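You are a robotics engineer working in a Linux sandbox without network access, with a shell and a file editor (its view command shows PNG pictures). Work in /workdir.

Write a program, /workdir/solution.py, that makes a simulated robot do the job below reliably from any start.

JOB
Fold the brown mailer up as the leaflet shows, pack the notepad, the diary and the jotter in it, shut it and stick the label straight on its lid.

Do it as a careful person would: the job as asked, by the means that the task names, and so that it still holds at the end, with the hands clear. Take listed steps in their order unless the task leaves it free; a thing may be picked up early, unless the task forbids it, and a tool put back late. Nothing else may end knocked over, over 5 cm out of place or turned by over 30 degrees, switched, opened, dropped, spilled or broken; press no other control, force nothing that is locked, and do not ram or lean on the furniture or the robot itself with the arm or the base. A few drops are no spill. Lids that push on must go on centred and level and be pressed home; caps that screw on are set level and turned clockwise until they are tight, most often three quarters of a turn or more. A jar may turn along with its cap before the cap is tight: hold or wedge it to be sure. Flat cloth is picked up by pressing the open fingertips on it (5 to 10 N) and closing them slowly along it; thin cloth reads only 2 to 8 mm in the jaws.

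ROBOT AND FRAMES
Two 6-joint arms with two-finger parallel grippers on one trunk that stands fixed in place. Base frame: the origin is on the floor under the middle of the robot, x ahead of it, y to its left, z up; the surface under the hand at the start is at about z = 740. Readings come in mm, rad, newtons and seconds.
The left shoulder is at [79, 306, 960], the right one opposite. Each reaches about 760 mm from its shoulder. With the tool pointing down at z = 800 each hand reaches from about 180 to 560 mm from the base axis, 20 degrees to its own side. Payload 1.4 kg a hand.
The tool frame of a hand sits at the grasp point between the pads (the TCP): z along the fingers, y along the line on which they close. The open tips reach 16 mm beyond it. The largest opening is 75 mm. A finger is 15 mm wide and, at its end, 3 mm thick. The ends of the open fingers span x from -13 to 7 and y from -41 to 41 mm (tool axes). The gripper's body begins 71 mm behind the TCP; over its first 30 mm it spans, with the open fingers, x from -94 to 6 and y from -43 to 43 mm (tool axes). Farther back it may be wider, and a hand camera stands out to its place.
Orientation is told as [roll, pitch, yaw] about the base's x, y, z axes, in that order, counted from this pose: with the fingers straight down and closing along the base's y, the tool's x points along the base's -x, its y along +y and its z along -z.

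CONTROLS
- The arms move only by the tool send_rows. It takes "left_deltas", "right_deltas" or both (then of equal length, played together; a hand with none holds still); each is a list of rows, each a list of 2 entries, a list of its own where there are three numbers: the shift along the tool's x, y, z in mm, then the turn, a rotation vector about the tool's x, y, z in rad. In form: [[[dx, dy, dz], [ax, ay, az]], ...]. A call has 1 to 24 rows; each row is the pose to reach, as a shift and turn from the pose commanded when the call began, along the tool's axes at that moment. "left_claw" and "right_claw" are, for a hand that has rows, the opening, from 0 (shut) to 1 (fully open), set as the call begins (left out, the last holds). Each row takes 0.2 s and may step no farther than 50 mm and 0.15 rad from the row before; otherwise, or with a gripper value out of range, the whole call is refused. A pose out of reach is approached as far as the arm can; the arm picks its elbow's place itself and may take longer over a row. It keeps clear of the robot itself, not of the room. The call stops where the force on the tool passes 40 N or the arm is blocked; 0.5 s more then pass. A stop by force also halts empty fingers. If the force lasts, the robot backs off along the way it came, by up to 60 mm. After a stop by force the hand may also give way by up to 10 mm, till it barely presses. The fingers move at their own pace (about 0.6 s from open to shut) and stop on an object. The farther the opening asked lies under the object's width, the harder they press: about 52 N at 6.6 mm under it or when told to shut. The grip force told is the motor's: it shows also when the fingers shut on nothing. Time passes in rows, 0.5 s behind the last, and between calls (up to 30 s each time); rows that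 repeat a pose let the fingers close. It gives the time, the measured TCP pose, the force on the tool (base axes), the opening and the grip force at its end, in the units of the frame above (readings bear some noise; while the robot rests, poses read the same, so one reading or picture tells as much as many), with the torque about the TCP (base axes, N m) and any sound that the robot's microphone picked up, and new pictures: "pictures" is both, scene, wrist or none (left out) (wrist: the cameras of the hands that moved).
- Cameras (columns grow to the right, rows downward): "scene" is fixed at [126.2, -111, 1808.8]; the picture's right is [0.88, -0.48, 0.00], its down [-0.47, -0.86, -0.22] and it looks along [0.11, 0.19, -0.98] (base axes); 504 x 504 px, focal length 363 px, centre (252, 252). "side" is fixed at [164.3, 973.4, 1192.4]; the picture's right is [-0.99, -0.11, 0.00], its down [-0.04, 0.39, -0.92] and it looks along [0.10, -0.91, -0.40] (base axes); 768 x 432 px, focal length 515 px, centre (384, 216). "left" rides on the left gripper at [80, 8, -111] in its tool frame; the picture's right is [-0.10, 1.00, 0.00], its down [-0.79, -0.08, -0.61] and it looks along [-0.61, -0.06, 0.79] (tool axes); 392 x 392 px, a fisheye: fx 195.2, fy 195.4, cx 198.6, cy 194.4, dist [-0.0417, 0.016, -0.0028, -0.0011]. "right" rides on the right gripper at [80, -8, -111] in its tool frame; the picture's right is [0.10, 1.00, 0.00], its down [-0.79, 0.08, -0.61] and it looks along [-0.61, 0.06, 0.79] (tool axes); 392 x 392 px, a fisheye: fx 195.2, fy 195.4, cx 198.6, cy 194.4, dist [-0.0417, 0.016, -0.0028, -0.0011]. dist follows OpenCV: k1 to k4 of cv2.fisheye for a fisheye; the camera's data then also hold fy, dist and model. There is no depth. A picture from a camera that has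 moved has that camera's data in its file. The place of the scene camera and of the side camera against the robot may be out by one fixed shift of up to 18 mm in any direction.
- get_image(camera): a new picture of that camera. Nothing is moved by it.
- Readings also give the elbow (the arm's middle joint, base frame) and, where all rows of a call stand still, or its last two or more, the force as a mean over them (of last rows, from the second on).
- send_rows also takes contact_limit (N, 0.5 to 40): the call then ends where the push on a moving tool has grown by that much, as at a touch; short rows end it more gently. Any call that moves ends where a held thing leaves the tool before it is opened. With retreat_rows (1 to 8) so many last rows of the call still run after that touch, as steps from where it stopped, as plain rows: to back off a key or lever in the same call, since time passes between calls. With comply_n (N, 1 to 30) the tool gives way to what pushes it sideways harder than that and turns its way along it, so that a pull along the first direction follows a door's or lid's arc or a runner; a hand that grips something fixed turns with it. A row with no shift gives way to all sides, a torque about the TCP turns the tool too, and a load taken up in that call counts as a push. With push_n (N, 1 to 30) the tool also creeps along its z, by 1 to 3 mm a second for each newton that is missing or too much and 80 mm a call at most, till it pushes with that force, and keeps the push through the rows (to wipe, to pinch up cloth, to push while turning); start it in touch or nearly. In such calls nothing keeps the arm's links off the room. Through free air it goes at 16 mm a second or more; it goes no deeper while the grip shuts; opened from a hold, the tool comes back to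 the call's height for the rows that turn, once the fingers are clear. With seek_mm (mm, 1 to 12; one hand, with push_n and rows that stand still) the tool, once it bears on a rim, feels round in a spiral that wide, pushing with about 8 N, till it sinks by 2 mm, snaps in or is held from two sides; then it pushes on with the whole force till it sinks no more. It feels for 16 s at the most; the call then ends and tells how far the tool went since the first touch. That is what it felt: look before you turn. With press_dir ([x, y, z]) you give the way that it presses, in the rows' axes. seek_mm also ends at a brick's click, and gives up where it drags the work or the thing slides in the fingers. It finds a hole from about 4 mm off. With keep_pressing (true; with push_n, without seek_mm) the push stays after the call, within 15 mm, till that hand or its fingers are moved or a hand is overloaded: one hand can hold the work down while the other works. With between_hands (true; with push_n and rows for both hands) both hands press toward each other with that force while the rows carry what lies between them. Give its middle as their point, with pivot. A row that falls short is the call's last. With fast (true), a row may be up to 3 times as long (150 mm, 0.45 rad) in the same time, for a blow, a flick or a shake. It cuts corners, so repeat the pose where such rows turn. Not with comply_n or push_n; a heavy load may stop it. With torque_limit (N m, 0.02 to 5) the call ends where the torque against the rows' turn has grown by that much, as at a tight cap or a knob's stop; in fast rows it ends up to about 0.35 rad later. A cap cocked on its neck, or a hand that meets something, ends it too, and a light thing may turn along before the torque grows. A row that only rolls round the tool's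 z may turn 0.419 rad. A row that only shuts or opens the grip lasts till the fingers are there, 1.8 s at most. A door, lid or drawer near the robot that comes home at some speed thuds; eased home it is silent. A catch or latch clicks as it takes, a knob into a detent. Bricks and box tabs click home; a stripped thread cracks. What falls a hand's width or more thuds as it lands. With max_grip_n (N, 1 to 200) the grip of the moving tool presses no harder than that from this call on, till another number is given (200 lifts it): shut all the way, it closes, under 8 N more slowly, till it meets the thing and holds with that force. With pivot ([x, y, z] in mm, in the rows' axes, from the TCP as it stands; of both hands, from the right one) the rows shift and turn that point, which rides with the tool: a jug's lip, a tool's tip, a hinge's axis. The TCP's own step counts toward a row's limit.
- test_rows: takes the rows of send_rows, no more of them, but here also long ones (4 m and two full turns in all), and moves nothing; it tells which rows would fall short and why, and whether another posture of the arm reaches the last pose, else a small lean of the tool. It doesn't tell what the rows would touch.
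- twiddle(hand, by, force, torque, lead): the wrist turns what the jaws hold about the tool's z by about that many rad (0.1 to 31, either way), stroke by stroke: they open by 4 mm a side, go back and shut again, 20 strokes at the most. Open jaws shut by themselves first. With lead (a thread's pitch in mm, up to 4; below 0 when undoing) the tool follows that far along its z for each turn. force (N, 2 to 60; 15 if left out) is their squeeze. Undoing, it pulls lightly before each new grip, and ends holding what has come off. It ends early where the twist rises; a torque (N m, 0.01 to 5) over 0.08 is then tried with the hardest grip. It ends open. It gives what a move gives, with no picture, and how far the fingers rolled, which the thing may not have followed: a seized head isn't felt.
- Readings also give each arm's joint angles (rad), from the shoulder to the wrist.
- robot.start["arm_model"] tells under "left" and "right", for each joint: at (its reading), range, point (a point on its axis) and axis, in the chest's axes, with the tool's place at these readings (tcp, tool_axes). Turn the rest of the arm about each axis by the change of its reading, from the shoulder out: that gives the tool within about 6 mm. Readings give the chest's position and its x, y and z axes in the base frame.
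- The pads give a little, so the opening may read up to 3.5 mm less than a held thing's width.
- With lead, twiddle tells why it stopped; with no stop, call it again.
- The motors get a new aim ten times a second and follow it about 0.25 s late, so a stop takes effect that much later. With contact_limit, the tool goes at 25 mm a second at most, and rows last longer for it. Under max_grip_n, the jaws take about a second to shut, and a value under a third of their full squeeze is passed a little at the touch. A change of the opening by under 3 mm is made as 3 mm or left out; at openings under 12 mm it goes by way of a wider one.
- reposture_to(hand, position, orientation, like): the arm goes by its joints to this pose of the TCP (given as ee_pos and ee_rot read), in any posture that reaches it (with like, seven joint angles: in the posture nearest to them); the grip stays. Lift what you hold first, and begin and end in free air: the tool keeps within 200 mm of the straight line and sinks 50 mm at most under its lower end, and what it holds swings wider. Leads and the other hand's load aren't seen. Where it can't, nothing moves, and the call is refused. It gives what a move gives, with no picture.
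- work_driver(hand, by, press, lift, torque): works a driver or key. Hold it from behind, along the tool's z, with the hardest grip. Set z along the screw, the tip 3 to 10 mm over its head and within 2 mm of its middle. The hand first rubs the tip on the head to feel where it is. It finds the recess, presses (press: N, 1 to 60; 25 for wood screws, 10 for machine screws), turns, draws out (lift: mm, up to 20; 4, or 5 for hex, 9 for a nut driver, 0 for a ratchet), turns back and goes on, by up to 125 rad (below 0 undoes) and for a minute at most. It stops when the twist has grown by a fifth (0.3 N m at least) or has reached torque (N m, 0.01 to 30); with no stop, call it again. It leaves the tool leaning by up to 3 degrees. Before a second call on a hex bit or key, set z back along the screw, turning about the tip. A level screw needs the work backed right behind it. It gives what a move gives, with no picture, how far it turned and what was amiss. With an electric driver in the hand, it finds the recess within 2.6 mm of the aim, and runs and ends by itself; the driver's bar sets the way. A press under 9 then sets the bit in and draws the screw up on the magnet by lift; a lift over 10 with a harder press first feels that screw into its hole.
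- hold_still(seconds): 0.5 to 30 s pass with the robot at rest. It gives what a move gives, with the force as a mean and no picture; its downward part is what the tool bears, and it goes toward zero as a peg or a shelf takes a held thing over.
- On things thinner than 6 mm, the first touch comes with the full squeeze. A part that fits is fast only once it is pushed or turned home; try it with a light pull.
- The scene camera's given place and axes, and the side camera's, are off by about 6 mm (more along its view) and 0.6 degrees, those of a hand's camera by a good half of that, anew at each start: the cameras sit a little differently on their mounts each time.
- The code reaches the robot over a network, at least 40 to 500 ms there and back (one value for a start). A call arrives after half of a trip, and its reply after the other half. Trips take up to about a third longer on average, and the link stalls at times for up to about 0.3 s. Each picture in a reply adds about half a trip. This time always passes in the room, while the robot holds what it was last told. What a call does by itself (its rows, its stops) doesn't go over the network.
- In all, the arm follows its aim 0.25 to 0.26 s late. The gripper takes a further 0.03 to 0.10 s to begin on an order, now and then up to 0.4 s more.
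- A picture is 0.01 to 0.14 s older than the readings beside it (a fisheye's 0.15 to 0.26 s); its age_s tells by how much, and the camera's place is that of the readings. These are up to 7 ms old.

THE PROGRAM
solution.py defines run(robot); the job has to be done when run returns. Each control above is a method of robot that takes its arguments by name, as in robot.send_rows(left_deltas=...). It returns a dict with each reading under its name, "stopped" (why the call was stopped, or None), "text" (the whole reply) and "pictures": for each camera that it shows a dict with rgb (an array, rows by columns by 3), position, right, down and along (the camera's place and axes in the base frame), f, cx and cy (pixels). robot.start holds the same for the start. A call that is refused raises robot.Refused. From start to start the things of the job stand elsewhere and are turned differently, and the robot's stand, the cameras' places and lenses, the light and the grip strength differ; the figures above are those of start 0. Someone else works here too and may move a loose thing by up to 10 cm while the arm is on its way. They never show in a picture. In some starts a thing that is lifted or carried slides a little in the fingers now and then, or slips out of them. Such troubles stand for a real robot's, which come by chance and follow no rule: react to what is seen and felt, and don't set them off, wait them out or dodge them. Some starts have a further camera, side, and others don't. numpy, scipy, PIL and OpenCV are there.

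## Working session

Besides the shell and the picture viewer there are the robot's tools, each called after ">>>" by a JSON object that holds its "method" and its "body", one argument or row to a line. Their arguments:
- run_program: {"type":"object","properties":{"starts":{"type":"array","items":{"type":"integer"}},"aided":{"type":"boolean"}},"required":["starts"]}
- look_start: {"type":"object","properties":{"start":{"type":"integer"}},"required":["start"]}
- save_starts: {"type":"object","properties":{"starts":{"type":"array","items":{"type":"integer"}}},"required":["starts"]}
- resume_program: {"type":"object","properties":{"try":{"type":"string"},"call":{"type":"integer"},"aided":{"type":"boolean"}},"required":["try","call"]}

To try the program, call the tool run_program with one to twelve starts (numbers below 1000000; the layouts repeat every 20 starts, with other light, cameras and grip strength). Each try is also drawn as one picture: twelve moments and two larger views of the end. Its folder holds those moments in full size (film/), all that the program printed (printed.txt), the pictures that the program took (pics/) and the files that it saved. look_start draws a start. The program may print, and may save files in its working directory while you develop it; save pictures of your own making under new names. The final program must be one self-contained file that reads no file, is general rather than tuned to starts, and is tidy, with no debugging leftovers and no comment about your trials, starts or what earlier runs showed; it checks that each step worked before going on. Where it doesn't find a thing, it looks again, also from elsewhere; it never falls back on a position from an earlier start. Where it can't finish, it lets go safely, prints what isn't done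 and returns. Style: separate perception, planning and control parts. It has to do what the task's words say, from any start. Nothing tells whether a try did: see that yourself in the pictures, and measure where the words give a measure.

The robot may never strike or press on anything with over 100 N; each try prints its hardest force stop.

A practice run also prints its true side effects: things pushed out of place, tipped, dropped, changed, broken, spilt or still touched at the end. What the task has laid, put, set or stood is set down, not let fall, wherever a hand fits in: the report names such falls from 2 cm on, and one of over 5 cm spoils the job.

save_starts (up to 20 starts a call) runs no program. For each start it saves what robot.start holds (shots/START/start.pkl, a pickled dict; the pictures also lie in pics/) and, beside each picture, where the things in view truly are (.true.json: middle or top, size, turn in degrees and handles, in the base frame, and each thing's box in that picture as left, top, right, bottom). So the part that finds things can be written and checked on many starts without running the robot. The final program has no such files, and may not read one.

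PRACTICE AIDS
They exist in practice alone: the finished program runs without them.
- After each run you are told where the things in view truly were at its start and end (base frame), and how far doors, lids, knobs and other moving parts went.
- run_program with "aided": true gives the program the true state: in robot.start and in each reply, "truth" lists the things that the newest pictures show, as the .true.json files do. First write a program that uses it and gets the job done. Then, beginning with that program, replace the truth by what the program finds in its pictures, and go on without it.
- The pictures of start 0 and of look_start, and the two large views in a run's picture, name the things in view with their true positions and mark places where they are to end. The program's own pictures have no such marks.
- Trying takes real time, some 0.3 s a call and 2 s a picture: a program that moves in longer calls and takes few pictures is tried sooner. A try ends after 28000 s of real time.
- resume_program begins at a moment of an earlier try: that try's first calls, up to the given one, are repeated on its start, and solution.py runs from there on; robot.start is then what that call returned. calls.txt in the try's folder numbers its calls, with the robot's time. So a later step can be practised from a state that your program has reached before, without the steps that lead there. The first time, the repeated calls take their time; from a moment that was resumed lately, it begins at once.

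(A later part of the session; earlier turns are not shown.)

```bash
cd /workdir && cat src/i_packer.py src/j_lid.py src/k_label.py src/l_run.py
```

```text
class Packer(Worker):
    """Slides the books out of the mailer's way and, later, stacks them in it; the left hand does both."""

    def others(self, book, among=BOOKS):
        return [self.scene.books[name] for name in among if name != book]

    def grasp(self, book, among=BOOKS):
        return plan_grasp(self.rig[LEFT].model, self.scene.books[book], self.others(book, among))

    def sight(self, book, among, pictures=None):
        """Find a book again, searching for it if need be; tells whether it lay where it was thought to be."""
        books = self.scene.books
        before = books[book]
        found = find_book(pictures, book) if pictures else None
        for point in (before.p, *((x, y, before.p[2]) for x, y in ((450, 330), (300, 330), (560, 230), (430, 480)))):
            if not found:
                pictures = self.look_at(LEFT, vec(*point))
                found = find_book(pictures, book)
        if not found:
            raise Failed(f"the {book} is not found")
        books[book] = found
        for other in among:
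            if other != book and np.linalg.norm(books[other].p - found.p) < 220:
                books[other] = find_book(pictures, other) or books[other]
        return np.linalg.norm(found.p - before.p) < 12 and abs(wrap(found.yaw - before.yaw, 180)) < 10

    def make_room(self):
        scene, stations = self.scene, Stations(self.scene)

        def room(points, at_goal=True):
            return stations.room_for_books(self.box, points) if at_goal else clearance(BLANK_PATCHES, [self.box], points)

        for least in [10] * 7 + [0] * 3:
            books = [b for b in BOOKS if room(footprint(scene.books[b], BOOK)) < least or not self.grasp(b)]
            if not books:
                return
            self.slide_one(books, BOOKS, room)
        raise Failed("the books cannot be got out of the way")

    def slide_one(self, books, among, room):
        """Slide the one of these books that has the freest way."""
        scene = self.scene
        book, way, R = choose_slide(self.rig[LEFT].model, {b: scene.books[b] for b in among}, books, scene.table, room)
        if not book:
            raise Failed(f"the {books[0]} is out of reach")
        if not self.sight(book, among):
            return
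        top = Aim(scene.books[book].p, R)
        try:
            self.travel(LEFT, top.shifted((0, 0, 50)), claws={LEFT: 0})
            self.touch({LEFT: top})
            self.press([LEFT], 5)
            self.slide({LEFT: [vec(x, y, self.rig[LEFT].aim.place[2]) for x, y, _ in way]})
            self.lift_off([LEFT], 50)
        except Blocked:
            self.back_off(LEFT)
        scene.books[book] = Pose(way[-1], scene.books[book].R)
        self.sight(book, among)

    def pack(self):
        for layer in range(self.scene.packed, len(BOOKS)):
            book = BOOKS[layer]
            for _ in range(4):
                try:
                    self.stow(self.fetch(book, BOOKS[layer:]), layer)
                except Blocked:
                    self.set_down()
                if self.lies_packed(book, layer):
                    break
            else:
                raise Failed(f"the {book} does not get into the mailer")
            self.scene.packed += 1

    def fetch(self, book, among):
        """Pick a book up; gives the hand's lean."""
        rig = self.rig
        self.sight(book, among)
        for _ in range(6):
            grasp = self.grasp(book, among)
            if not grasp:
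                self.slide_one([book], among, lambda points, _: clearance([patch(-70, 70, -120, 150)], [self.box], points))
                continue
            self.travel(LEFT, book_aim(*grasp, 110), claws={LEFT: FULL_OPENING})
            if self.sight(book, among, self.scene.look(LEFT)):
                break
        else:
            raise Failed(f"the {book} cannot be taken")
        pose, lean = grasp
        seen = self.scene.books[book]
        pose = Pose(seen.p, pose.R @ rz(wrap(seen.yaw - pose.yaw, 180)))
        rig.move({LEFT: book_aim(pose, lean, 26)}, rest=1)
        rig.move({LEFT: book_aim(pose, lean, 4)}, speed=30, rest=1)
        rig.grip(LEFT, 0, 6, max_grip_n=45)
        if abs(rig[LEFT].width - BOOK[1]) > 6:
            raise Blocked(f"the {book} is not between the fingers")
        rig.move({LEFT: book_aim(pose, lean, 28)}, speed=60)
        return lean

    def in_box(self, lean, u, v, z, force=NO_FORCE):
        """The hand with a book across the box, tilted so that the gripper keeps off the upright lid."""
        return Aim(self.box((u, v, z)), self.box.R @ ry(-8) @ rz(-90) @ hand_axes(0, lean, 0), force, BOOK_GRIP)

    def stow(self, lean, layer):
        rig, rest = self.rig, 8 + BOOK[2] * layer
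        self.travel(LEFT, self.in_box(lean, -15, 215, 32))
        self.scene.locate()
        rig.move({LEFT: [self.in_box(lean, *place, 76) for place in ((-15, 200), (-15, 60), (-6, 0))]}, speed=150, rest=1)
        rig.move({LEFT: self.in_box(lean, 0, 0, rest + 17)}, speed=80)
        rig.move({LEFT: [self.in_box(lean, 0, 0, rest + 1), self.in_box(lean, 0, 0, rest, (0, 0, -2))]}, speed=25, rest=1)
        rig.grip(LEFT, 63, 2)
        rig.move({LEFT: [self.in_box(lean, 0, 0, rest + 4), self.in_box(lean, -12, 0, 95)]}, speed=80)
        rig.move({LEFT: self.in_box(lean, -20, 20, 125)}, rest=1)

    def set_down(self):
        """After a stop: put a book that is still held down below the hand, and clear the hand."""
        rig, arm = self.rig, self.rig[LEFT]
        with suppress(Blocked):
            if abs(arm.width - BOOK[1]) < 6:
                rig.move({LEFT: arm.aim.shifted((0, 0, TABLE_Z + 2 - arm.aim.place[2]))}, speed=25, contact_limit=8)
        with suppress(Blocked):
            rig.grip(LEFT, 68)
        self.back_off(LEFT)

    def lies_packed(self, book, layer):
        inside = table_grid(6, (-24, 25), (-40, 41), CARD + BOOK[2] * (layer + 1))
        picture = self.scene.look(LEFT)[0]
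        seen = picture.at(cover(picture, book), self.box(inside)).mean()
        self.rig.move({LEFT: self.in_box(0, -25, 215, 130)})
        return seen > 0.3


class LidCloser(Worker):
    """Folds the lid's tuck flap and wings and shuts the lid with all three inside."""

    def fold_flaps(self):
        self.scene.locate({"lid": self.folds["lid"]})
        self.repeat("the lid is not caught", LEFT, lambda: self.pinch_lid(LEFT), lambda: self.pinches(LEFT) or self.pinches(LEFT, 2))
        self.fold("tuck", 60, RIGHT, lambda: self.fold_tuck(RIGHT), {"tuck": 74})
        for hand in (RIGHT, LEFT):
            self.repeat(f"the {hand} wing does not fold", hand, lambda: self.fold_wing(hand), lambda: self.pinches(hand, 2))
            self.folds[f"{hand} wing"] = 172.0
            self.leave_lid(OTHER[hand])
        self.leave_lid(LEFT)
        self.scene.locate({"left wing": 102, "right wing": 102, "tuck": self.folds["tuck"], "lid": 1})

    def shut(self):
        def attempt():
            self.hold_rim(LEFT)
            self.swing_lid_down(RIGHT)
            self.let_go(LEFT, 0, 60)

        self.fold("lid", 82, RIGHT, attempt, {"lid": 90})
        self.scene.lock(dict.fromkeys(("lid", "tuck", "left wing", "right wing"), 90.0))

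    def at_lid_edge(self, hand, u, v, force=NO_FORCE, opening=0.0, z=106):
        """The fork from the side at the upright lid, closing along u, its webs turned away from the tuck flap."""
        return self.aim(hand, (u, v, z), (90, 0, 48), force, fingertip(opening))

    def pinch_lid(self, hand):
        rig = self.rig
        self.travel(hand, self.at_lid_edge(hand, 30, 200, z=160), claws={hand: 40})
        rig.move({hand: [self.at_lid_edge(hand, 57, 165, z=130), self.at_lid_edge(hand, 58, 80)]}, speed=120)
        rig.grip(hand, 0, 5, max_grip_n=200)
        rig.move({hand: self.at_lid_edge(hand, 58, 80, (0, 0, -12))}, rest=1)

    def fold_tuck(self, hand):
        """Crease the tuck flap and swing it over with one finger.

        It is left short of square, for it is its spring against the front wall that keeps the lid shut.
        """
        rig, hinge, opening = self.rig, vec(59, 0, 173.5), 64

        def on(angle, push, gap, radius):
            backward, _, radial = ry(-angle).T
            return self.aim(hand, hinge + (0, -5, 0) + radius * radial + gap * backward, (-90, 0, 45), -push * backward,
                            fingertip(-opening))

        def held(angle, radius=20):
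            return self.aim(hand, hinge + (0, -5, radius), (-90, 0, 32), frame=self.box @ about(hinge, ry(-angle)))

        self.travel(hand, self.aim(hand, (20, 150, 230), (-90, 10, 50)), claws={hand: 45})
        if self.folds["tuck"] < 25:
            rig.move({hand: self.aim(hand, (50, 40, 245), (-90, 5, 45))})
            rig.move({hand: held(0)}, speed=100)
            rig.grip(hand, 0, 4, max_grip_n=200)
            rig.move({hand: [held(angle) for angle in (30, 60, 82)]}, rest=1)
            rig.move({hand: held(45)})
            rig.grip(hand, 30, 2)
        rig.move({hand: [held(45, 70), self.by(hand, on(45, 0, 25, 34), (0, 10, 25))]}, claws={hand: opening})
        rig.move(self.braced(hand, [on(*step) for step in (
            (45, 0, 14, 34), (50, 3, 4, 34), (75, 7, 3, 32), (100, 7.5, 2, 30), (125, 7.5, 2, 30))]), speed=60, rest=1)
        back = [on(*step) for step in ((100, 2, 4, 30), (70, 0, 8, 32), (45, 0, 25, 34))]
        rig.move(self.braced(hand, back + [self.by(hand, back[-1], (0, 30, 25))]), speed=100, rest=1)

    def fold_wing(self, hand):
        """Swing the wing round with one finger, then squeeze it flat on the lid and keep hold of both."""
        rig, opening = self.rig, 64

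        def on(angle, push, gap):
            backward, radial, _ = rz(angle).T
            u, v, _ = vec(59, 97.5, 0) + np.interp(angle, (0, 50, 140), (35, 32, 29)) * radial + gap * backward
            return self.at_lid_edge(hand, u, v, -push * backward, opening)

        if rig[hand].aim.force.any():
            self.leave_lid(hand)
        elif self.here(hand)[2] > 170:
            rig.move({hand: self.aim(hand, (20, 170, 215), (-60, 5, 45))})
        self.travel(hand, self.at_lid_edge(hand, 20, 190, opening=opening, z=150), claws={hand: opening})
        rig.move({hand: [self.at_lid_edge(hand, 80, v, opening=opening, z=z) for v, z in ((168, 125), (134, 106))]}, speed=120)
        rig.move(self.braced(hand, [on(*step) for step in (
            (0, 0, 8), (25, 3.5, 4), (50, 4.5, 2), (75, 4.5, 2), (100, 4, 2), (125, 3.5, 2), (140, 3, 2))]), speed=80, rest=1)
        rig.move(self.braced(hand, [self.at_lid_edge(hand, 56, 72)]), claws={hand: 0}, rest=5, max_grip_n=200)
        rig.move({hand: self.at_lid_edge(hand, 56, 72, (0, 0, -8))}, rest=1)

    def leave_lid(self, hand):
        self.rig.move({hand: self.rig[hand].aim.relaxed()})
        self.rig.move({hand: [self.at_lid_edge(hand, 42, 78), self.at_lid_edge(hand, 38, 100),
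                              self.at_lid_edge(hand, 38, 165, z=135)]}, claws={hand: 64}, speed=120)

    def hold_rim(self, hand):
        self.rig.move({hand: [self.aim(hand, (10, 170, 130), (0, 0, 60)), self.aim(hand, (15, 103, 90), (0, 0, 64))]},
                      claws={hand: 0})
        self.hold(hand, (15, 102, 64), (0, 0, 64), 18)

    def swing_lid_down(self, hand):
        """Press the tuck flap against the wings, and take that corner down into the box wedged in the fork."""
        rig, hinge, start = self.rig, vec(59, 10, 59.5), max(self.folds["lid"], 0.0)

        def lean(lid):
            return np.interp(lid, (25, 70), (0, 22))

        def on_tuck(lid, tuck, radius, gap, opening, push=0.0, slant=0.0, inward=25):
            backward, _, radial = ry(-lid - tuck).T
            place = hinge + 114 * ry(-lid)[:, 2] + radius * radial + gap * backward
            return self.aim(hand, place, (-90, lean(lid), inward), push * ry(-lid - tuck - slant)[:, 2], fingertip(-opening))

        def on_lid(lid, forward, opening, push):
            backward, _, radial = ry(-lid).T
            return self.aim(hand, hinge + 70 * radial + 2 * backward, (-90, forward, 25), (0, 0, -push), fingertip(opening))

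        self.travel(hand, self.aim(hand, (20, 190, 230), (-90, 0, 40)), claws={hand: 54})
        rig.move({hand: on_tuck(start, 35, 40, 15, 54, inward=35).shifted((0, 0, 20))})
        rig.move(self.braced(hand, [on_tuck(start, tuck, 40, gap, 54, push, 75) for tuck, gap, push in (
            (45, 10, 0), (70, 3, 2), (95, 2, 4.5), (118, 2, 5.5))]), speed=60, rest=1)
        rig.move(self.braced(hand, [on_tuck(lid, 116, min(40, 47 * np.cos(np.radians(lid - lean(lid))) - 2), 1.5, 42, 6, 32)
                                    for lid in np.linspace(start, 76, 8)]), claws={hand: 42}, speed=50, rest=1, loose=True)
        rig.move(self.braced(hand, [on_lid(82, 5, 50, 7)]), claws={hand: 50}, rest=1, loose=True)
        rig.move(self.braced(hand, [on_lid(90, 0, FULL_OPENING, push) for push in (8, 16)]), claws={hand: FULL_OPENING}, rest=1, loose=True)
        self.lift_off([hand], 90)


class Labeller(Worker):
    """Takes the label off its feeder with the right hand and sticks it on the lid."""

    VIEWS = (((60, 30, 140), (80, 0, 20)), ((100, 0, 150), (0, -10, 25)), ((75, 55, 140), (80, 5, 35)),
             ((100, 40, 150), (20, 0, 40)), ((85, 85, 140), (80, 8, 50)))
    HOLDING_TURNS = ((-30, 0, 35), (10, -10, 35), (45, -10, 35), (80, 0, 35), (45, -25, 25), (-30, 15, 45))

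    def stick(self):
        if not self.scene.labelled:
            hold = self.prepare()
            try:
                self.take(hold)
                place = self.align(hold)
            except Blocked:
                self.put_back(hold)
                raise
            self.scene.labelled = True
            self.lay(hold, place)
        self.dab()
        self.inspect()

    def prepare(self):
        """Gives a hold in which the label can be both taken and laid, sliding the mailer where that needs it."""
        rig, scene = self.rig, self.scene
        for _ in range(4):
            self.step_aside(LEFT)
            self.sight()
            holds = [hold for hold in label_holds(rig[RIGHT].model, scene) if rig.can_follow(RIGHT, hold.taking(scene.label))]
            for hold in holds:
                if self.can_lay(hold, self.box):
                    return hold
            for station, hold in product(label_stations(scene), holds):
                if all(self.can_lay(hold, station @ Pose((du, 0, 0), rz(turn))) for du, turn in ((-6, -4), (6, 4))):
                    self.drag([station], (0, 85, LABEL_PLACE.p[2]))
                    break
        raise Failed("the label is out of reach")

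    def can_lay(self, hold, box):
        aims = hold.laying(box)
        return feasible(self.rig[RIGHT].model, aims, 14, [Block(self.scene.feeder, FEEDER)]) and self.rig.can_follow(RIGHT, aims)

    def left_way(self, ways):
        """The first of these lists of aims that the left hand can follow beside the right one."""
        for aims in ways:
            if feasible(self.rig[LEFT].model, aims, 0) and self.rig.can_follow(LEFT, aims):
                return aims
        raise Blocked("the left hand has no room beside the right")

    def sight(self):
        """Find the label again, from close above it."""
        scene = self.scene
        for _ in range(4):
            pictures = self.look_at(RIGHT, scene.label.p)
            found, drop = fit_label(pictures[0], find_label(pictures) or scene.label)
            moved = np.linalg.norm(found.p - scene.label.p) > 20
            scene.label = found
            if drop > 0.6 and not moved:
                return
        raise Failed("the label is not found")

    def take(self, hold):
        """Bring one finger under the label's overhanging end and close on it while rising."""
        rig, label = self.rig, self.scene.label
        self.travel(RIGHT, hold.aim(label, -60, 40, 40), claws={RIGHT: 40})
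        rig.move({RIGHT: hold.aim(label, -54, -16, 40)}, speed=100)
        rig.move({RIGHT: hold.aim(label, hold.PINCH, -16, 40)}, speed=60, rest=1)
        rig.move({RIGHT: hold.aim(label, hold.PINCH + 1, -4, 16)}, claws={RIGHT: 16}, rest=2, max_grip_n=30)
        rig.move({RIGHT: hold.aim(label, hold.PINCH, 3)}, claws={RIGHT: 0}, rest=4)
        rig.move({RIGHT: [hold.aim(label, -33, 22), hold.aim(label, -40, hold.landing[1] + 15)]}, speed=60)

    def put_back(self, hold):
        """After a failed try: open the fingers where the label was taken, in case that they hold it."""
        rig, label = self.rig, self.scene.label
        self.back_off(LEFT)
        if rig[RIGHT].width < 3:
            self.travel(RIGHT, hold.over(label, 20))
            rig.move({RIGHT: hold.descent(label)}, speed=40)
            rig.move({RIGHT: [hold.aim(label, -31, -6, 24), hold.aim(label, -58, -6, 24)]}, claws={RIGHT: 24}, speed=30)
        self.back_off(RIGHT)

    def align(self, hold):
        """Look at the label over the lid; gives the pose to lay it at, allowing for how it sits in the fingers."""
        self.travel(RIGHT, hold.over(self.box @ LABEL_PLACE, 33))
        self.travel(LEFT, self.aim(LEFT, (70, 150, 160), (45, 0, 35)), claws={LEFT: 0})
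        self.travel(LEFT, *self.left_way([self.aim(LEFT, *view)] for view in self.VIEWS))
        self.scene.locate()
        meant = hold.carried(self.rig[RIGHT].pose)
        seen, drop = fit_label(*self.scene.look(LEFT), meant)
        if drop < 0.5:
            raise Blocked("the label is not in the fingers")
        return self.box @ LABEL_PLACE @ seen.inv() @ meant

    def lay(self, hold, place):
        """Lower the label onto the lid, far end first, and let it go while the left hand holds it down."""
        rig, spot = self.rig, LABEL_PLACE((20, 0, 0))
        with suppress(Blocked):
            rig.move({RIGHT: hold.over(place, 12)}, speed=80, rest=1)
            rig.move({RIGHT: hold.descent(place)}, speed=40, rest=1)
        with suppress(Blocked):
            above, down = self.left_way([self.aim(LEFT, spot + (0, 0, z), turn) for z in (45, 0)] for turn in self.HOLDING_TURNS)
            self.travel(LEFT, above)
            self.touch({LEFT: down})
            self.press([LEFT], 8)
        rig.move({RIGHT: hold.aim(place, -30, 6, 14)}, claws={RIGHT: 14}, rest=2)
        rig.move({RIGHT: [hold.aim(place, -45, 6, 14), hold.aim(place, -70, 10, 14)]}, speed=30, rest=1)
        rig.move({RIGHT: hold.aim(place, -60, 80, 14)})
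        self.lift_off([LEFT], 15)

    def dab(self):
        """Press the label down from end to end."""
        self.step_aside(RIGHT)
        spots = [self.box(LABEL_PLACE((u, 0, 0))) for u in (0, -18, -36, 36)]
        R = plan_press(self.rig[LEFT].model, LEFT, spots)
        if R is None:
            raise Failed("the label is out of reach")
        for spot in spots:
            self.travel(LEFT, Aim(spot + (0, 0, 18), R), claws={LEFT: 0})
            self.touch({LEFT: Aim(spot, R)})
            self.press([LEFT], 6)
            self.lift_off([LEFT], 15)
        self.lift_off([LEFT], 90)

    def inspect(self):
        self.scene.locate({"lid": 90})
        meant = self.box @ LABEL_PLACE
        seen, drop = fit_label(*self.scene.look(LEFT), meant)
        if drop < 0.4 or abs(seen.yaw - meant.yaw) > 6:
            raise Failed("the label is not seen to lie straight on the lid")


# =============================================================================
# The job
# =============================================================================

# What is to be done, by whom and how, and the creases that may have moved if it goes wrong.
STEPS = (("find the things", Surveyor, Surveyor.survey, ()),
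         ("slide the books out of the way", Packer, Packer.make_room, ()),
         ("lay the blank straight", BoxFolder, BoxFolder.place_blank, ()),
         ("raise the back wall", BoxFolder, BoxFolder.raise_back_wall, ("back", "left wing")),
         ("raise the front wall", BoxFolder, BoxFolder.raise_front_wall, ("tilt", "front", "back")),
         ("fold the ears in", BoxFolder, BoxFolder.fold_ears, ("front", "back")),
         ("fold the right wall", BoxFolder, BoxFolder.fold_right_wall, ("back", "right outer", "right top", "right inner")),
         ("fold the left wall", BoxFolder, BoxFolder.fold_left_wall, ("back", "left outer", "left top", "left inner")),
         ("pack the books", Packer, Packer.pack, ()),
         ("fold the lid's flaps", LidCloser, LidCloser.fold_flaps, ("lid", "tuck", "left wing", "right wing")),
         ("shut the lid", LidCloser, LidCloser.shut, ("lid", "tuck", "left wing", "right wing")),
         ("stick the label on", Labeller, Labeller.stick, ()))


def persist(worker, step, creases, tries=3):
    """Do a step; where it goes wrong, clear the hands, look again and take it up from how things then are."""
    for _ in range(tries - 1):
        try:
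            return step(worker)
        except Failed as trouble:
            print(f"Trying again: {trouble}.")
            worker.start_over(creases)
    return step(worker)


def run(robot):
    rig = Rig(robot)
    scene = Scene(rig)
    for index, (_, worker, step, creases) in enumerate(STEPS):
        try:
            persist(worker(rig, scene), step, creases)
        except (Failed, robot.Refused) as trouble:
            print(f"Stopped: {trouble}.")
            print("Not done:", "; ".join(left[0] for left in STEPS[index:]) + ".")
            break
    else:
        print("The mailer is folded, packed, shut and labelled.")
    for hand in HANDS:
        with suppress(robot.Refused):
            Worker(rig, scene).back_off(hand)
```

```bash
cd /workdir && cat src/d_scene.py; cat harness.py; cat lg ov
```

```text
def table_grid(step, x_range=(100, 860), y_range=(-660, 700), z=TABLE_Z):
    xs, ys = np.arange(*x_range, step), np.arange(*y_range, step)
    X, Y = np.meshgrid(xs, ys, indexing="ij")
    return np.stack([X, Y, np.full(X.shape, z)], -1).astype(float)


def find_blank(pictures):
    """The flat blank's rough pose: where its outline best covers card and is ringed by table."""
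    step, half = 4.0, 80
    grid = table_grid(step, (-150, 900), (-700, 700))
    evidence = sum(p.at(p.card.astype(np.float32) - p.table, grid) for p in pictures).astype(np.float32)
    best = (-np.inf, None)
    for yaw in np.arange(-60, 60.1, 2.0):
        stencil = np.zeros((2 * half + 1,) * 2, np.uint8)
        for _, _, _, outline in PANELS.values():
            cells = np.array(outline) @ rz(yaw)[:2, :2].T / step + half
            cv2.fillPoly(stencil, [np.round(cells[:, ::-1] * 8).astype(np.int32)], 1, shift=3)
        ringed = 2.0 * stencil - cv2.dilate(stencil, np.ones((13, 13), np.uint8))
        score = cv2.matchTemplate(evidence, ringed.astype(np.float32), cv2.TM_CCORR) / stencil.sum()
        i, j = np.unravel_index(score.argmax(), score.shape)
        if score[i, j] > best[0]:
            best = (score[i, j], on_table(*grid[i + half, j + half, :2], yaw))
    return best[1] if best[0] > 0.4 else None


def locate_camera(picture, camera, mailer):
    """A camera's pose in the flat blank's frame, with its covariance; None if too little is seen."""
    def state(x):
        return [Pose(camera.p + x[:3], rot(np.radians(x[3:])) @ camera.R)], mailer, {}

    x, covariance, matched, drawn = fit_edges([picture], state, [15] * 3 + [4] * 3, [24, 16, 10, 6, 3, 2, 2])
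    if matched < max(90, 0.4 * drawn):
        return None
    return mailer.inv() @ state(x)[0][0], covariance + np.diag([0.15] * 3 + [0.004] * 3)


class Calibration:
    """Finds the arms' errors, the fixed cameras' poses and the blank's pose from views of the flat blank."""

    FIXED_SIGMA = vec(11, 11, 12, 0.6, 0.6, 0.6)

    def __init__(self, models, mailer):
        self.models, self.mailer = models, mailer
        self.views, self.fixed = [], {}

    def joints(self, picture):
        """The joint readings at which a hand camera's picture was taken."""
        model = self.models[picture.name]
        return model.solve(picture.given @ model.mount.inv(), model.at)

    def camera(self, picture):
        if picture.name in self.models:
            return self.models[picture.name].camera(self.joints(picture))
        return self.fixed.get(picture.name, picture.given)

    def add(self, pictures):
        for picture in pictures:
            found = locate_camera(picture, self.camera(picture), self.mailer)
            if found:
                q = self.joints(picture) if picture.name in self.models else None
                torque = None if q is None else self.models[picture.name].gravity_torque(q)
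                self.views.append((picture.name, picture.given, q, torque, found[0], np.linalg.cholesky(found[1])))
        if self.views:
            self._solve()

    def _solve(self):
        count = len(ArmModel.ERROR_MEAN)

        def errors(x, hand):
            first = 3 + count * HANDS.index(hand)
            return ArmModel.ERROR_MEAN + ArmModel.ERROR_SIGMA * x[first:first + count]

        def residuals(x):
            mailer, out = on_table(*x[:3]), [x[3:]]
            for name, given, q, torque, local, root in self.views:
                seen = mailer @ local
                expected = given if q is None else self.models[name].camera(q, errors(x, name), torque)
                miss = np.r_[expected.p - seen.p, np.degrees(rotvec(expected.R @ seen.R.T))]
                miss = miss / self.FIXED_SIGMA if q is None else np.linalg.solve(root, miss)
                out.append(miss / (1 + miss @ miss / 25) ** 0.25)
            return np.concatenate(out)

        x = np.r_[self.mailer.p[:2], self.mailer.yaw, np.concatenate(
            [(self.models[h].errors - ArmModel.ERROR_MEAN) / ArmModel.ERROR_SIGMA for h in HANDS])]
        x = least_squares(residuals, x, method="lm", xtol=1e-4, ftol=1e-4).x
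        self.mailer = on_table(*x[:3])
        for hand in HANDS:
            self.models[hand].errors = errors(x, hand)
        self.fixed = {name: self.mailer @ local for name, _, q, _, local, _ in self.views if q is None}


ANGLE_RANGES = {"tilt": (0, 70), "front": (0, 125), "back": (0, 105), "ear": (-64, 115), "outer": (0, 97), "top": (0, 100),
                "inner": (0, 110), "lid": (-8, 100), "wing": (-24, 125), "tuck": (0, 125)}


def track(pictures, play, box, angles, changed, travel, locked=()):
    """The mailer's pose and angles (its creases and its "tilt"), starting from what they are thought to be.

    play: how far each camera may be from its pose (mm); changed: the angles that may be far from what is
    thought; travel: how far the mailer may have slid (mm); locked: the angles that cannot change.  Also gives
    the share of the outline in view that was matched.
    """
    def overlap(place, values):
        return SHAPE.overlap(pictures, tipped(place, values["tilt"]), values)

    def best(options, costs):
        return options[int(np.argmax([overlap(*option) - cost for option, cost in zip(options, costs)]))]

    expected = dict(angles)
    for step in (8.0, 4.0):
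        for name in changed:
            coarse = np.arange(*ANGLE_RANGES[name.split()[-1]], step)
            values = np.r_[angles[name], coarse if step > 4 else angles[name] + vec(-8, -4, 4, 8)]
            box, angles = best([(box, {**angles, name: v}) for v in values], np.abs(values - expected[name]))
        for axis in np.diag([1, 1, 0.3]):
            shifts = np.linspace(-1, 1, 9) * travel * step / 8
            box, angles = best([(box @ Pose(d * axis * (1, 1, 0), rz(d * axis[2])), angles) for d in shifts],
                               4 * np.abs(shifts))

    names = [name for name, angle in angles.items() if name in changed or angle and name not in locked]
    sigmas = np.r_[6, 6, 2, [6 if name in changed else 3 for name in names], np.outer(play, [1] * 3 + [0.2] * 3).ravel()]

    def fitted(x):
        return box @ Pose((x[0], x[1], 0), rz(x[2])), {**angles, **{n: angles[n] + a for n, a in zip(names, x[3:])}}

    def state(x):
        place, values = fitted(x)
        moved = [p.pose @ nudge(d) for p, d in zip(pictures, x[3 + len(names):].reshape(-1, 6))]
        return moved, tipped(place, values["tilt"]), values

    x, _, matched, drawn = fit_edges(pictures, state, sigmas, [8, 5, 3, 2])
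    return *fitted(x), matched / max(drawn, 1)


# ---- Books, label and free table ---------------------------------------------

BOOKS = ("notepad", "diary", "jotter")
BOOK = vec(90, 56, 16)
LABEL = vec(90, 62)
FEEDER = vec(118, 120, 75)
FEEDER_OFFSET = 39.0                # from the label's middle to the feeder's, along the label


def cover(picture, book):
    """Where a picture has the colour of this book's cover."""
    warm, yellow = picture.warm, picture.yellow
    return (picture.light > 20) & {"notepad": (warm < -0.25) & (yellow < -0.22) & (warm + 2 * yellow < -1.0),
                                   "diary": (warm > 0.1) & (yellow < -0.25),
                                   "jotter": (warm < -0.15) & (yellow > 0.16)}[book]


def find_book(pictures, book):
    """The pose of the top face of a book lying on the table, x along it; None unless enough of it is seen."""
    step, lettering, votes = 2.0, np.ones((9, 9), np.uint8), []
    grid = table_grid(step, (120, 780), (-250, 720), TABLE_Z + BOOK[2])
    for p in pictures:
        own = cover(p, book)
        clear = [p.at((p.table | p.card) & ~own, grid - (0, 0, depth)) for depth in (0, BOOK[2] - 3)]
        clear = np.maximum(*(cv2.morphologyEx(layer, cv2.MORPH_OPEN, lettering) for layer in clear))
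        votes.append((p.at(own, grid) - 2 * clear).clip(-1, 1) * steepness(p, grid) ** 6)
    evidence = sum(votes) / (sum(map(np.abs, votes)) + 0.03)
    seed = grid[np.unravel_index(cv2.blur(evidence.clip(0), (25, 25)).argmax(), evidence.shape)]
    points, normals = outline_samples(rectangle(BOOK), step)

    def placed(x):
        return Pose(seed + (x[0], x[1], 0), rz(x[2]))

    def ring(x, gaps):
        cells = (laid(placed(x), points + np.reshape(gaps, (-1, 1, 1)) * normals) - grid[0, 0]) / step
        return Picture.sample(evidence, cells[..., 1::-1]).mean(0)

    def blur(x):
        return (ring(x, (2, 4, 7)) - ring(x, (-2, -4, -7, -12))).mean()

    shifts = range(-24, 25, 8)
    x = np.array(min(((a, b, yaw) for a in shifts for b in shifts for yaw in range(0, 180, 15)), key=blur), float)
    x = minimize(blur, x, method="Nelder-Mead", options={"initial_simplex": x + 4 * np.eye(4, 3), "xatol": 0.1}).x
    sides = np.array([[ring(x, (5, 9))[normals[:, axis] * sign > 0.9].mean() for sign in (1, -1)] for axis in (0, 1)])
    bounded = sides.min(1).max() < -0.4 and sides.max() < 0.2
    return placed(x) if bounded and ring(x, (-5, -12, -20)).mean() > 0.3 else None


def steepness(picture, grid):
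    """1 where a camera looks straight down on a point, 0 where it sees it from the side."""
    ray = picture.pose.p - grid
    return ray[..., 2].clip(0) / np.linalg.norm(ray, axis=-1)


def paleness(picture):
    """From -1 for black to 1 for white paper, and 0 for coloured things."""
    usual = np.median(picture.light[picture.table]) if picture.table.any() else 100.0
    grey = np.hypot(picture.warm, picture.yellow) < np.where(picture.light > usual, 0.17, 0.45)
    return np.clip((picture.light / usual - 1.1) * 2.2, -1, 1) * (grey & ~picture.table)


def find_label(pictures):
    """The label's pose on its black feeder, x pointing away from the overhanging end; None if not seen."""
    step, half = 3.0, 40
    grid = table_grid(step, (60, 820), (-720, 20), TABLE_Z + FEEDER[2])
    weights = [steepness(p, grid) ** 4 * p.inside(p.project(grid)) for p in pictures]
    evidence = sum(w * p.at(paleness(p), grid) for p, w in zip(pictures, weights)) / (sum(weights) + 0.02)
    cells = np.stack(np.meshgrid(*[np.arange(-half, half + 1) * step] * 2, indexing="ij"), -1)
    best = (0.0, None)
    for yaw in np.arange(-60, 60.1, 3.0):
        local = cells @ rz(yaw)[:2, :2]
        paper = (np.abs(local) < LABEL / 2).all(-1)
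        black = (np.abs(local - (FEEDER_OFFSET, 0)) < FEEDER[:2] / 2).all(-1) & ~paper
        light, dark = (cv2.matchTemplate(evidence.astype(np.float32), (m / m.sum()).astype(np.float32), cv2.TM_CCORR)
                       for m in (paper, black))
        score = np.sqrt(light.clip(0) * (-dark).clip(0))
        i, j = np.unravel_index(score.argmax(), score.shape)
        if score[i, j] > best[0]:
            best = (score[i, j], Pose(grid[i + half, j + half], rz(yaw)))
    return best[1] if best[0] > 0.2 else None


def fit_label(picture, pose):
    """Move the label in its plane until the paleness drops most sharply at its rim; also gives that drop."""
    points, normals = outline_samples(rectangle(LABEL), 2.0)
    unprinted = cv2.morphologyEx(paleness(picture).astype(np.float32), cv2.MORPH_CLOSE, np.ones((7, 7), np.uint8))

    def placed(x):
        return pose @ Pose((x[0], x[1], 0), rz(x[2]))

    def drop(x, band):
        rings = laid(placed(x), points + band * vec(-1, -0.5, 0.5, 1)[:, None, None] * normals)
        return vec(0.5, 0.5, -0.5, -0.5) @ picture.at(unprinted, rings).mean(1)

    x = max((vec(*y) for y in product(range(-16, 17, 8), repeat=3)), key=lambda y: drop(y, 8.0))
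    for band in (8.0, 4.0, 2.0):
        simplex = x + np.vstack([np.zeros(3), np.eye(3) * band / 2])
        x = minimize(lambda y: -drop(y, band), x, method="Nelder-Mead",
                     options={"initial_simplex": simplex, "xatol": 0.05, "fatol": 1e-4}).x
    return placed(x), drop(x, 4.0)


class FreeTable:
    """How far each place is from the table's edge and from anything but the blank and the books."""

    STEP = 4.0

    def __init__(self, pictures, outlines):
        grid = table_grid(self.STEP)
        self.origin = grid[0, 0, :2]
        free = (sum(p.at(p.table, grid) * (steepness(p, grid) > 0.3) for p in pictures) > 0.9).astype(np.uint8)
        for outline in outlines:
            cv2.fillPoly(free, [self._cells(outline)[:, ::-1].astype(np.int32)], 1)
        free = cv2.morphologyEx(np.pad(free, 4), cv2.MORPH_CLOSE, np.ones((7, 7), np.uint8))
        self.distance = self.STEP * (ndimage.distance_transform_edt(free) - ndimage.distance_transform_edt(1 - free))[4:-4, 4:-4]

    def _cells(self, points):
        return np.round((points[..., :2] - self.origin) / self.STEP).astype(int)

    def room(self, points):
        cells = np.clip(self._cells(points), 0, np.array(self.distance.shape) - 1)
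        return self.distance[cells[..., 0], cells[..., 1]]

    def backdrop(self, picture):
        """Where a picture has the free table behind it; elsewhere, brown need not be card."""
        ground = picture.ground()
        return (self.room(ground) > -8) & (np.abs(ground[..., :2]).max(-1) < 900)


class Scene:
    """What is known of the things on the table, kept up to date from the cameras."""

    def __init__(self, rig):
        self.rig = rig
        self.calibration = self.box = self.label = self.table = None
        self.folds = dict.fromkeys([*CREASES, "tilt"], 0.0)
        self.books, self.locked = {}, set()
        self.packed, self.labelled = 0, False

    @property
    def feeder(self):
        """The pose of the feeder's middle."""
        return self.label @ Pose((FEEDER_OFFSET, 0, -FEEDER[2] / 2))

    def lock(self, angles):
        self.folds.update(angles)
        self.locked.update(angles)

    def look(self, *cameras):
        pictures = [self.rig.picture(camera) for camera in cameras]
        for picture in pictures:
            if self.calibration:
                picture.pose = self.calibration.camera(picture)
            if self.table:
                picture.evidence[~self.table.backdrop(picture)] *= 0.1
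        return pictures

    def locate(self, expected=None):
        """Find the mailer again; expected holds the likely values of the angles that have just been changed."""
        expected = expected or {}
        pictures = self.look("scene", *HANDS)
        play = [0.5] + [1.5 + 0.1 * np.linalg.norm(self.rig[hand].aim.force) for hand in HANDS]
        folds = {**self.folds, **expected}
        found = track(pictures, play, self.box, folds, expected, 24, self.locked)
        if found[2] < 0.3:
            far = track(pictures, play, self.box, folds, (), 110, self.locked)[0]
            found = max(found, track(pictures, play, far, folds, expected, 24, self.locked), key=lambda fit: fit[2])
        self.box, self.folds, self.match = found
        if self.folds["tilt"] < 4:
            self.folds["tilt"] = 0.0
import sys,pickle,glob,cv2,os,time,inspect,traceback,numpy as np
import lib
from lib import *
L,R=HANDS
class Job:
    def __init__(s,robot): s.rig=Rig(robot); s.scene=Scene(s.rig); s.offset=Pose(); s.tf={}; s.tb=None
    def __call__(s,W): return W(s.rig,s.scene)
class Rec:
    """dev wrapper: counts calls, logs, keeps pictures with truth"""
    def __init__(s,robot,n=0):
        s.rb=robot; s.start=robot.start; s.Refused=robot.Refused; s.n=n; s.T=[]; s.job=None; s.tag=''
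    def _do(s,name,kw):
        if s.job is not None and name not in('get_image','test_rows'): dump(s.job,f'ck/{s.n}.pkl')
        r=getattr(s.rb,name)(**kw); s.n+=1; s.last=r
        for c,p in (r.get('pictures') or {}).items():
            cv2.imwrite(f'pics/p{s.n:03d}{s.tag}_{c}.png',p['rgb'][...,::-1])
            pickle.dump(dict(pic=p,truth=r.get('truth'),box=s.job.scene.box,folds=dict(s.job.scene.folds),where=stack()),open(f'pics/p{s.n:03d}_{c}.pkl','wb'))
        if r.get('pictures'): s.T+=r.get('truth') or []
        if name=='send_rows':
            ex=[l for l in r['text'].split('\n') if l and not l.startswith(('time_s','left_','right_','chest','stops so far')) and 'allow a turn' not in l]
            if ex: print(f'   [{s.n}] {"/".join(stack()[:2])}:',' | '.join(ex)[:170])
        return r
    def __getattr__(s,name): return lambda **kw:s._do(name,kw)
SKIP={'persist','move','grip','<lambda>','repeat','fold','attempt','_send','_do','picture','look','<listcomp>','send','stack','run','go','locate','_locate','flow','<genexpr>','<module>','w','snap','see'}
def stack(): return [f.function for f in inspect.stack(0) if f.function not in SKIP and f.filename.endswith(('lib.py','solution.py'))]
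def dump(job,f):
    os.makedirs('ck',exist_ok=True); rec=job.rig.robot; job.rig.robot=None; pickle.dump((rec.n,job),open(f,'wb')); job.rig.robot=rec
J=[]
def setup(robot,resume=None):
    sys.stdout=open('log.txt','w',buffering=1); np.set_printoptions(precision=0,suppress=True,linewidth=200); os.makedirs('pics',exist_ok=True)
    if resume:
        f=f'ck/{resume[1]}' if isinstance(resume[1],int) else f'ck_{resume[1]}'
        n,job=pickle.load(open(glob.glob(f'/workdir/runs/{resume[0]}*/{f}.pkl')[0],'rb')); rec=Rec(robot,n); job.rig.robot=rec
        for a in job.rig.arms.values(): a.__dict__.setdefault('adrift',False)
        [job.scene.__dict__.setdefault(*x) for x in (('packed',0),('labelled',False))]
        print('resumed at',n,'off',round(np.linalg.norm(np.array(robot.start['left_ee_pos'])-job.rig['left'].reading.p),1))
    else:
        rec=Rec(robot); job=Job(rec)
    rec.job=job; J[:]=[job]
    return job
def guard(f):
    def run(robot):
        try: f(robot)
        except Exception as e:
            tb=traceback.extract_tb(e.__traceback__); print('EXC',type(e).__name__,str(e)[:160],[(t.name,t.lineno) for t in tb if t.name not in SKIP][-4:])
            if J:
                try: show(J[0],'at exc'); see(J[0],'exc',('side','scene','left','right'))
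                except Exception as e2: print(e2)
        print('END')
    return run
def flow(job,first=0,last=99):
    for i,(name,W,step,creases) in enumerate(STEPS):
        if first<=i<=last:
            print(f'== {i} {step.__name__} @{job.rig.robot.n}'); dump(job,f'ck_{i}.pkl'); persist(job(W),step,creases)
            if i==0: align(job); S=Stations(job.scene); print('  stations',S.raising.p[:2],S.folding.p[:2],S.rolling.p[:2],S.packing.p[:2])
    dump(job,f'ck_{min(last+1,len(STEPS))}.pkl'); print(f'== done @{job.rig.robot.n} cpu {time.process_time():.0f}')
def show(job,tag='',hands=HANDS):
    o=[]; box=job.scene.box or Pose()
    for h in hands:
        a=job.rig[h]; B=box.inv(); t=B(a.tip(a.aim.point))
        o.append(f"{h[0]} {t} e{t-B(a.aim.place)} F{box.R.T@a.force} w{a.width:.0f}")
    print(f' [{job.rig.robot.n}] {tag}',' | '.join(o).replace('.','').replace('  ',' ').replace('[ ','['))
SH={'front wall':'front','back wall':'back','lid':'lid'}
for h in HANDS:
    for a,b in (('front ear','front ear'),('back ear','back ear'),('outer wall','outer'),('wall top','top'),('inner wall','inner'),('lid wing','wing')): SH[f'{h} {a}']=f'{h} {b}'
def tfolds(truth): return {SH.get(t['name'][13:],'tuck' if 'now' in t else None):t['now'] for t in truth or [] if 'now' in t}
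def ab(n): return n if ' ' not in n else n[0].upper()+''.join(w[0] for w in n.split()[1:])
def brief(f): return ' '.join(f"{ab(n)}={a:.0f}" for n,a in sorted(f.items()))
CEN={'back':(88,0),'front':(-87.7,0),'lid':(174.2,0),'tuck':(257,0),'floor':(0,0)}
for h,s in SIDE.items():
    for n,c in (('back ear',(86.7,131)),('front ear',(-86.7,131)),('inner',(0,201.5)),('wing',(175.6,118.5)),('outer',(0,137.4)),('top',(0,169.8))): CEN[f'{h} {n}']=(c[0],s*c[1])
def tstate(T,box,folds):
    seen=tfolds(T); miss=[n for n in CREASES if n not in seen]; obs={}
    for t in T:
        if 'now' in t: obs[SH.get(t['name'][13:],'tuck')]=t
        if t['name']=='brown mailer': obs['floor']=t
    def st(x): return Pose(box.p+x[:3],rot(x[3:6]*.01)@box.R),dict(seen,**{n:folds.get(n,0)+a for n,a in zip(miss,x[6:])})
    def res(x):
        B,f=st(x); P=panel_poses(f); r=[x[6:]*.01,x[:6]*1e-4]
        for n,t in obs.items():
            r.append((B@P[n])((*CEN[n],1.5))-t['centre']-vec(0,0,.5))
            if n!='floor': r.append(50*((B@P[n]).R@vec(*PANELS[n][2],0)-t['axis']))
        return np.concatenate(r)
    return st(least_squares(res,np.zeros(6+len(miss))).x)
def truth(job,T):
    """true box (model frame, as locate gives it), tilt, roll, folds seen"""
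    B,f=tstate(T,job.offset.inv()@job.scene.box,job.tf); B=job.offset@B; v=B.R[:,1]; yaw=np.degrees(np.arctan2(-v[0],v[1]))
    u=rz(-yaw)@B.R[:,0]; tilt=np.degrees(np.arctan2(-u[2],u[0]))
    return on_table(*(B((59,0,1.5))[:2]-rz(yaw)[:2,0]*(59+1.5*np.sin(np.radians(tilt)))),yaw),tilt,np.degrees(np.arcsin(v[2])),f,tfolds(T)
def report(job,T,tag):
    if not tfolds(T): return print('  ',tag,'no truth')
    B,tilt,roll,f,seen=truth(job,T); sc=job.scene; e=B.inv()@sc.box
    ch={n:a for n,a in seen.items() if abs(a-job.tf.get(n,0))>2.5}; job.tf={**job.tf,**seen}
    err={n:sc.folds[n] for n,a in seen.items() if abs(sc.folds[n]-a)>6}
    if abs(sc.folds['tilt']-tilt)>3: err['tilt']=sc.folds['tilt']
    print(f'  [{job.rig.robot.n}] {tag} ({B.p[0]:.0f},{B.p[1]:.0f},{B.yaw:.0f})'+(f' tilt{tilt:.0f}' if abs(tilt)>2 else '')+(f' roll{roll:.0f}' if abs(roll)>2 else ''),brief(ch),
          (f'ERR({e.p[0]:.0f},{e.p[1]:.0f},{e.yaw:.0f})' if np.linalg.norm(e.p)>2.5 or abs(e.yaw)>1.2 else ''),('THINKS '+brief(err)) if err and tag.startswith('loc') else '',f'm{sc.match:.2f}' if getattr(sc,'match',1)<.33 else '')
def see(job,tag,cams=('side','scene')):
    rec=job.rig.robot; rec.tag='_'+tag; rec.T=[]
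    for c in cams:
        if c in job.rig.gains: rec.get_image(camera=c)
    rec.tag=''; report(job,rec.T,tag); return {t['name']:t for t in rec.T}
_loc=Scene.locate
def _locate(sc,*a,**k):
    rec=sc.rig.robot; rec.T=[]; _loc(sc,*a,**k)
    if rec.T: report(rec.job,rec.T,'loc '+(stack()+[''])[0])
Scene.locate=_locate
def align(job):
    rec=job.rig.robot; T=rec.T[-60:]
    if not T: return
    B,_=tstate(T,job.scene.box,{}); job.offset=job.scene.box@on_table(*B.p[:2],B.yaw).inv(); N={t['name']:t for t in rec.T}
    print('  offset',(job.offset(B.p)-B.p)[:2],round(job.offset.yaw,1),'errs',[thing(job,N,n,p) for n,p in {**job.scene.books,'label':job.scene.label}.items()])
def thing(job,N,n,p):
    if n not in N: return '?'
    t=N[n]; d=p.p-job.offset(t['centre']); return f"{d[0]:.0f},{d[1]:.0f},{wrap(p.yaw-t['yaw']-job.offset.yaw-90*(n=='label'),180):.0f}"
_sight=Packer.sight
def sight(w,book,*a):
    rec=w.rig.robot; rec.T=[]; before=w.scene.books[book]; r=_sight(w,book,*a); p=w.scene.books[book]
    print(f'  [{rec.n}] {stack()[0]} {book} {p.p[:2]} {p.yaw:.0f} moved {np.linalg.norm(p.p-before.p):.0f} err',thing(rec.job,{t['name']:t for t in rec.T},book,p)); return r
Packer.sight=sight
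_pk=Packer.lies_packed
def packed(w,book,layer):
    rec=w.rig.robot; rec.T=[]; r=_pk(w,book,layer); N={t['name']:t for t in rec.T}; t=N.get(book)
    print(f'  [{rec.n}] packed {book}',r,t and (w.box.inv()(rec.job.offset(t['centre'])),round(wrap(t['yaw']-w.box.yaw-90,180)),t['tilt'])); return r
Packer.lies_packed=packed
def label(job,tag,cams=('scene','side','left')):
    t=see(job,tag,cams).get('label'); B=job.scene.box
    print('     label',t and (B.inv()(job.offset(t['centre'])),round(t['yaw']+90-B.yaw,1),t.get('tilt')))
_fr=lib.fit_label
def fr(P,pose):
    r=_fr(P,pose); e=pose.inv()@r[0]; print(f'  [{J[0].rig.robot.n}] rect {stack()[0]} ({e.p[0]:.1f},{e.p[1]:.1f},{e.yaw:.1f}) drop {r[1]:.2f}',*[('true',pose.inv()(J[0].offset(t['centre']))) for t in (J[0].rig.robot.T[-40:])[::-1] if t['name']=='label'][:1]) if J else 0; return r
lib.fit_label=fr
_pl=Labeller.prepare
def pl(w):
    h=_pl(w); s=w.box; print('   hold',h.tilt,h.swing,h.flip,'station',s.p[:2],round(s.yaw),'label',w.scene.label.p[:2],round(w.scene.label.yaw)) if J else 0; return h
Labeller.prepare=pl
_lw=Labeller.left_way
def lw(w,ways):
    ways=list(ways); r=_lw(w,ways); print('   left way',[x is r for x in ways].index(True)) if J else 0; return r
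Labeller.left_way=lw
WATCH={}   # function name -> cameras to look with after each move
_mv=Rig._send
def send(rig,plan,claws,options,*a):
    st=stack()
    try: _mv(rig,plan,claws,options,*a)
    finally:
        hit=[n for n in st if n in WATCH]
        if hit:
            show(rig.robot.job,st[0])
            if WATCH[hit[0]]: see(rig.robot.job,st[0],WATCH[hit[0]])
Rig._send=send

def _binit(e,*a):
    Exception.__init__(e,*a)
    if J: print('   BLOCKED',str(a[0])[:70],'/'.join([n for n in stack() if n not in('_binit','commands','route')][:2]))
Blocked.__init__=_binit
#!/bin/bash
# lg RUN [tail lines]
for d in /workdir/runs/$1*/; do echo "#### $(basename $d)"; tail -n ${2:-500} $d/log.txt | sed -E 's/ +$//; s/  +/ /g'; done
#!/bin/bash
for d in /workdir/runs/$1_*; do echo "## $(basename $d)"; grep -E 'BLOCKED|EXC|label|rect|hold |stopped|== done|Trying|left way|False|moved [0-9]{2}' $d/log.txt | sed -E 's/ +$//; s/  +/ /g; s/np.float64//; s/array//g' | cut -c1-170 | head -${2:-22}; done
```

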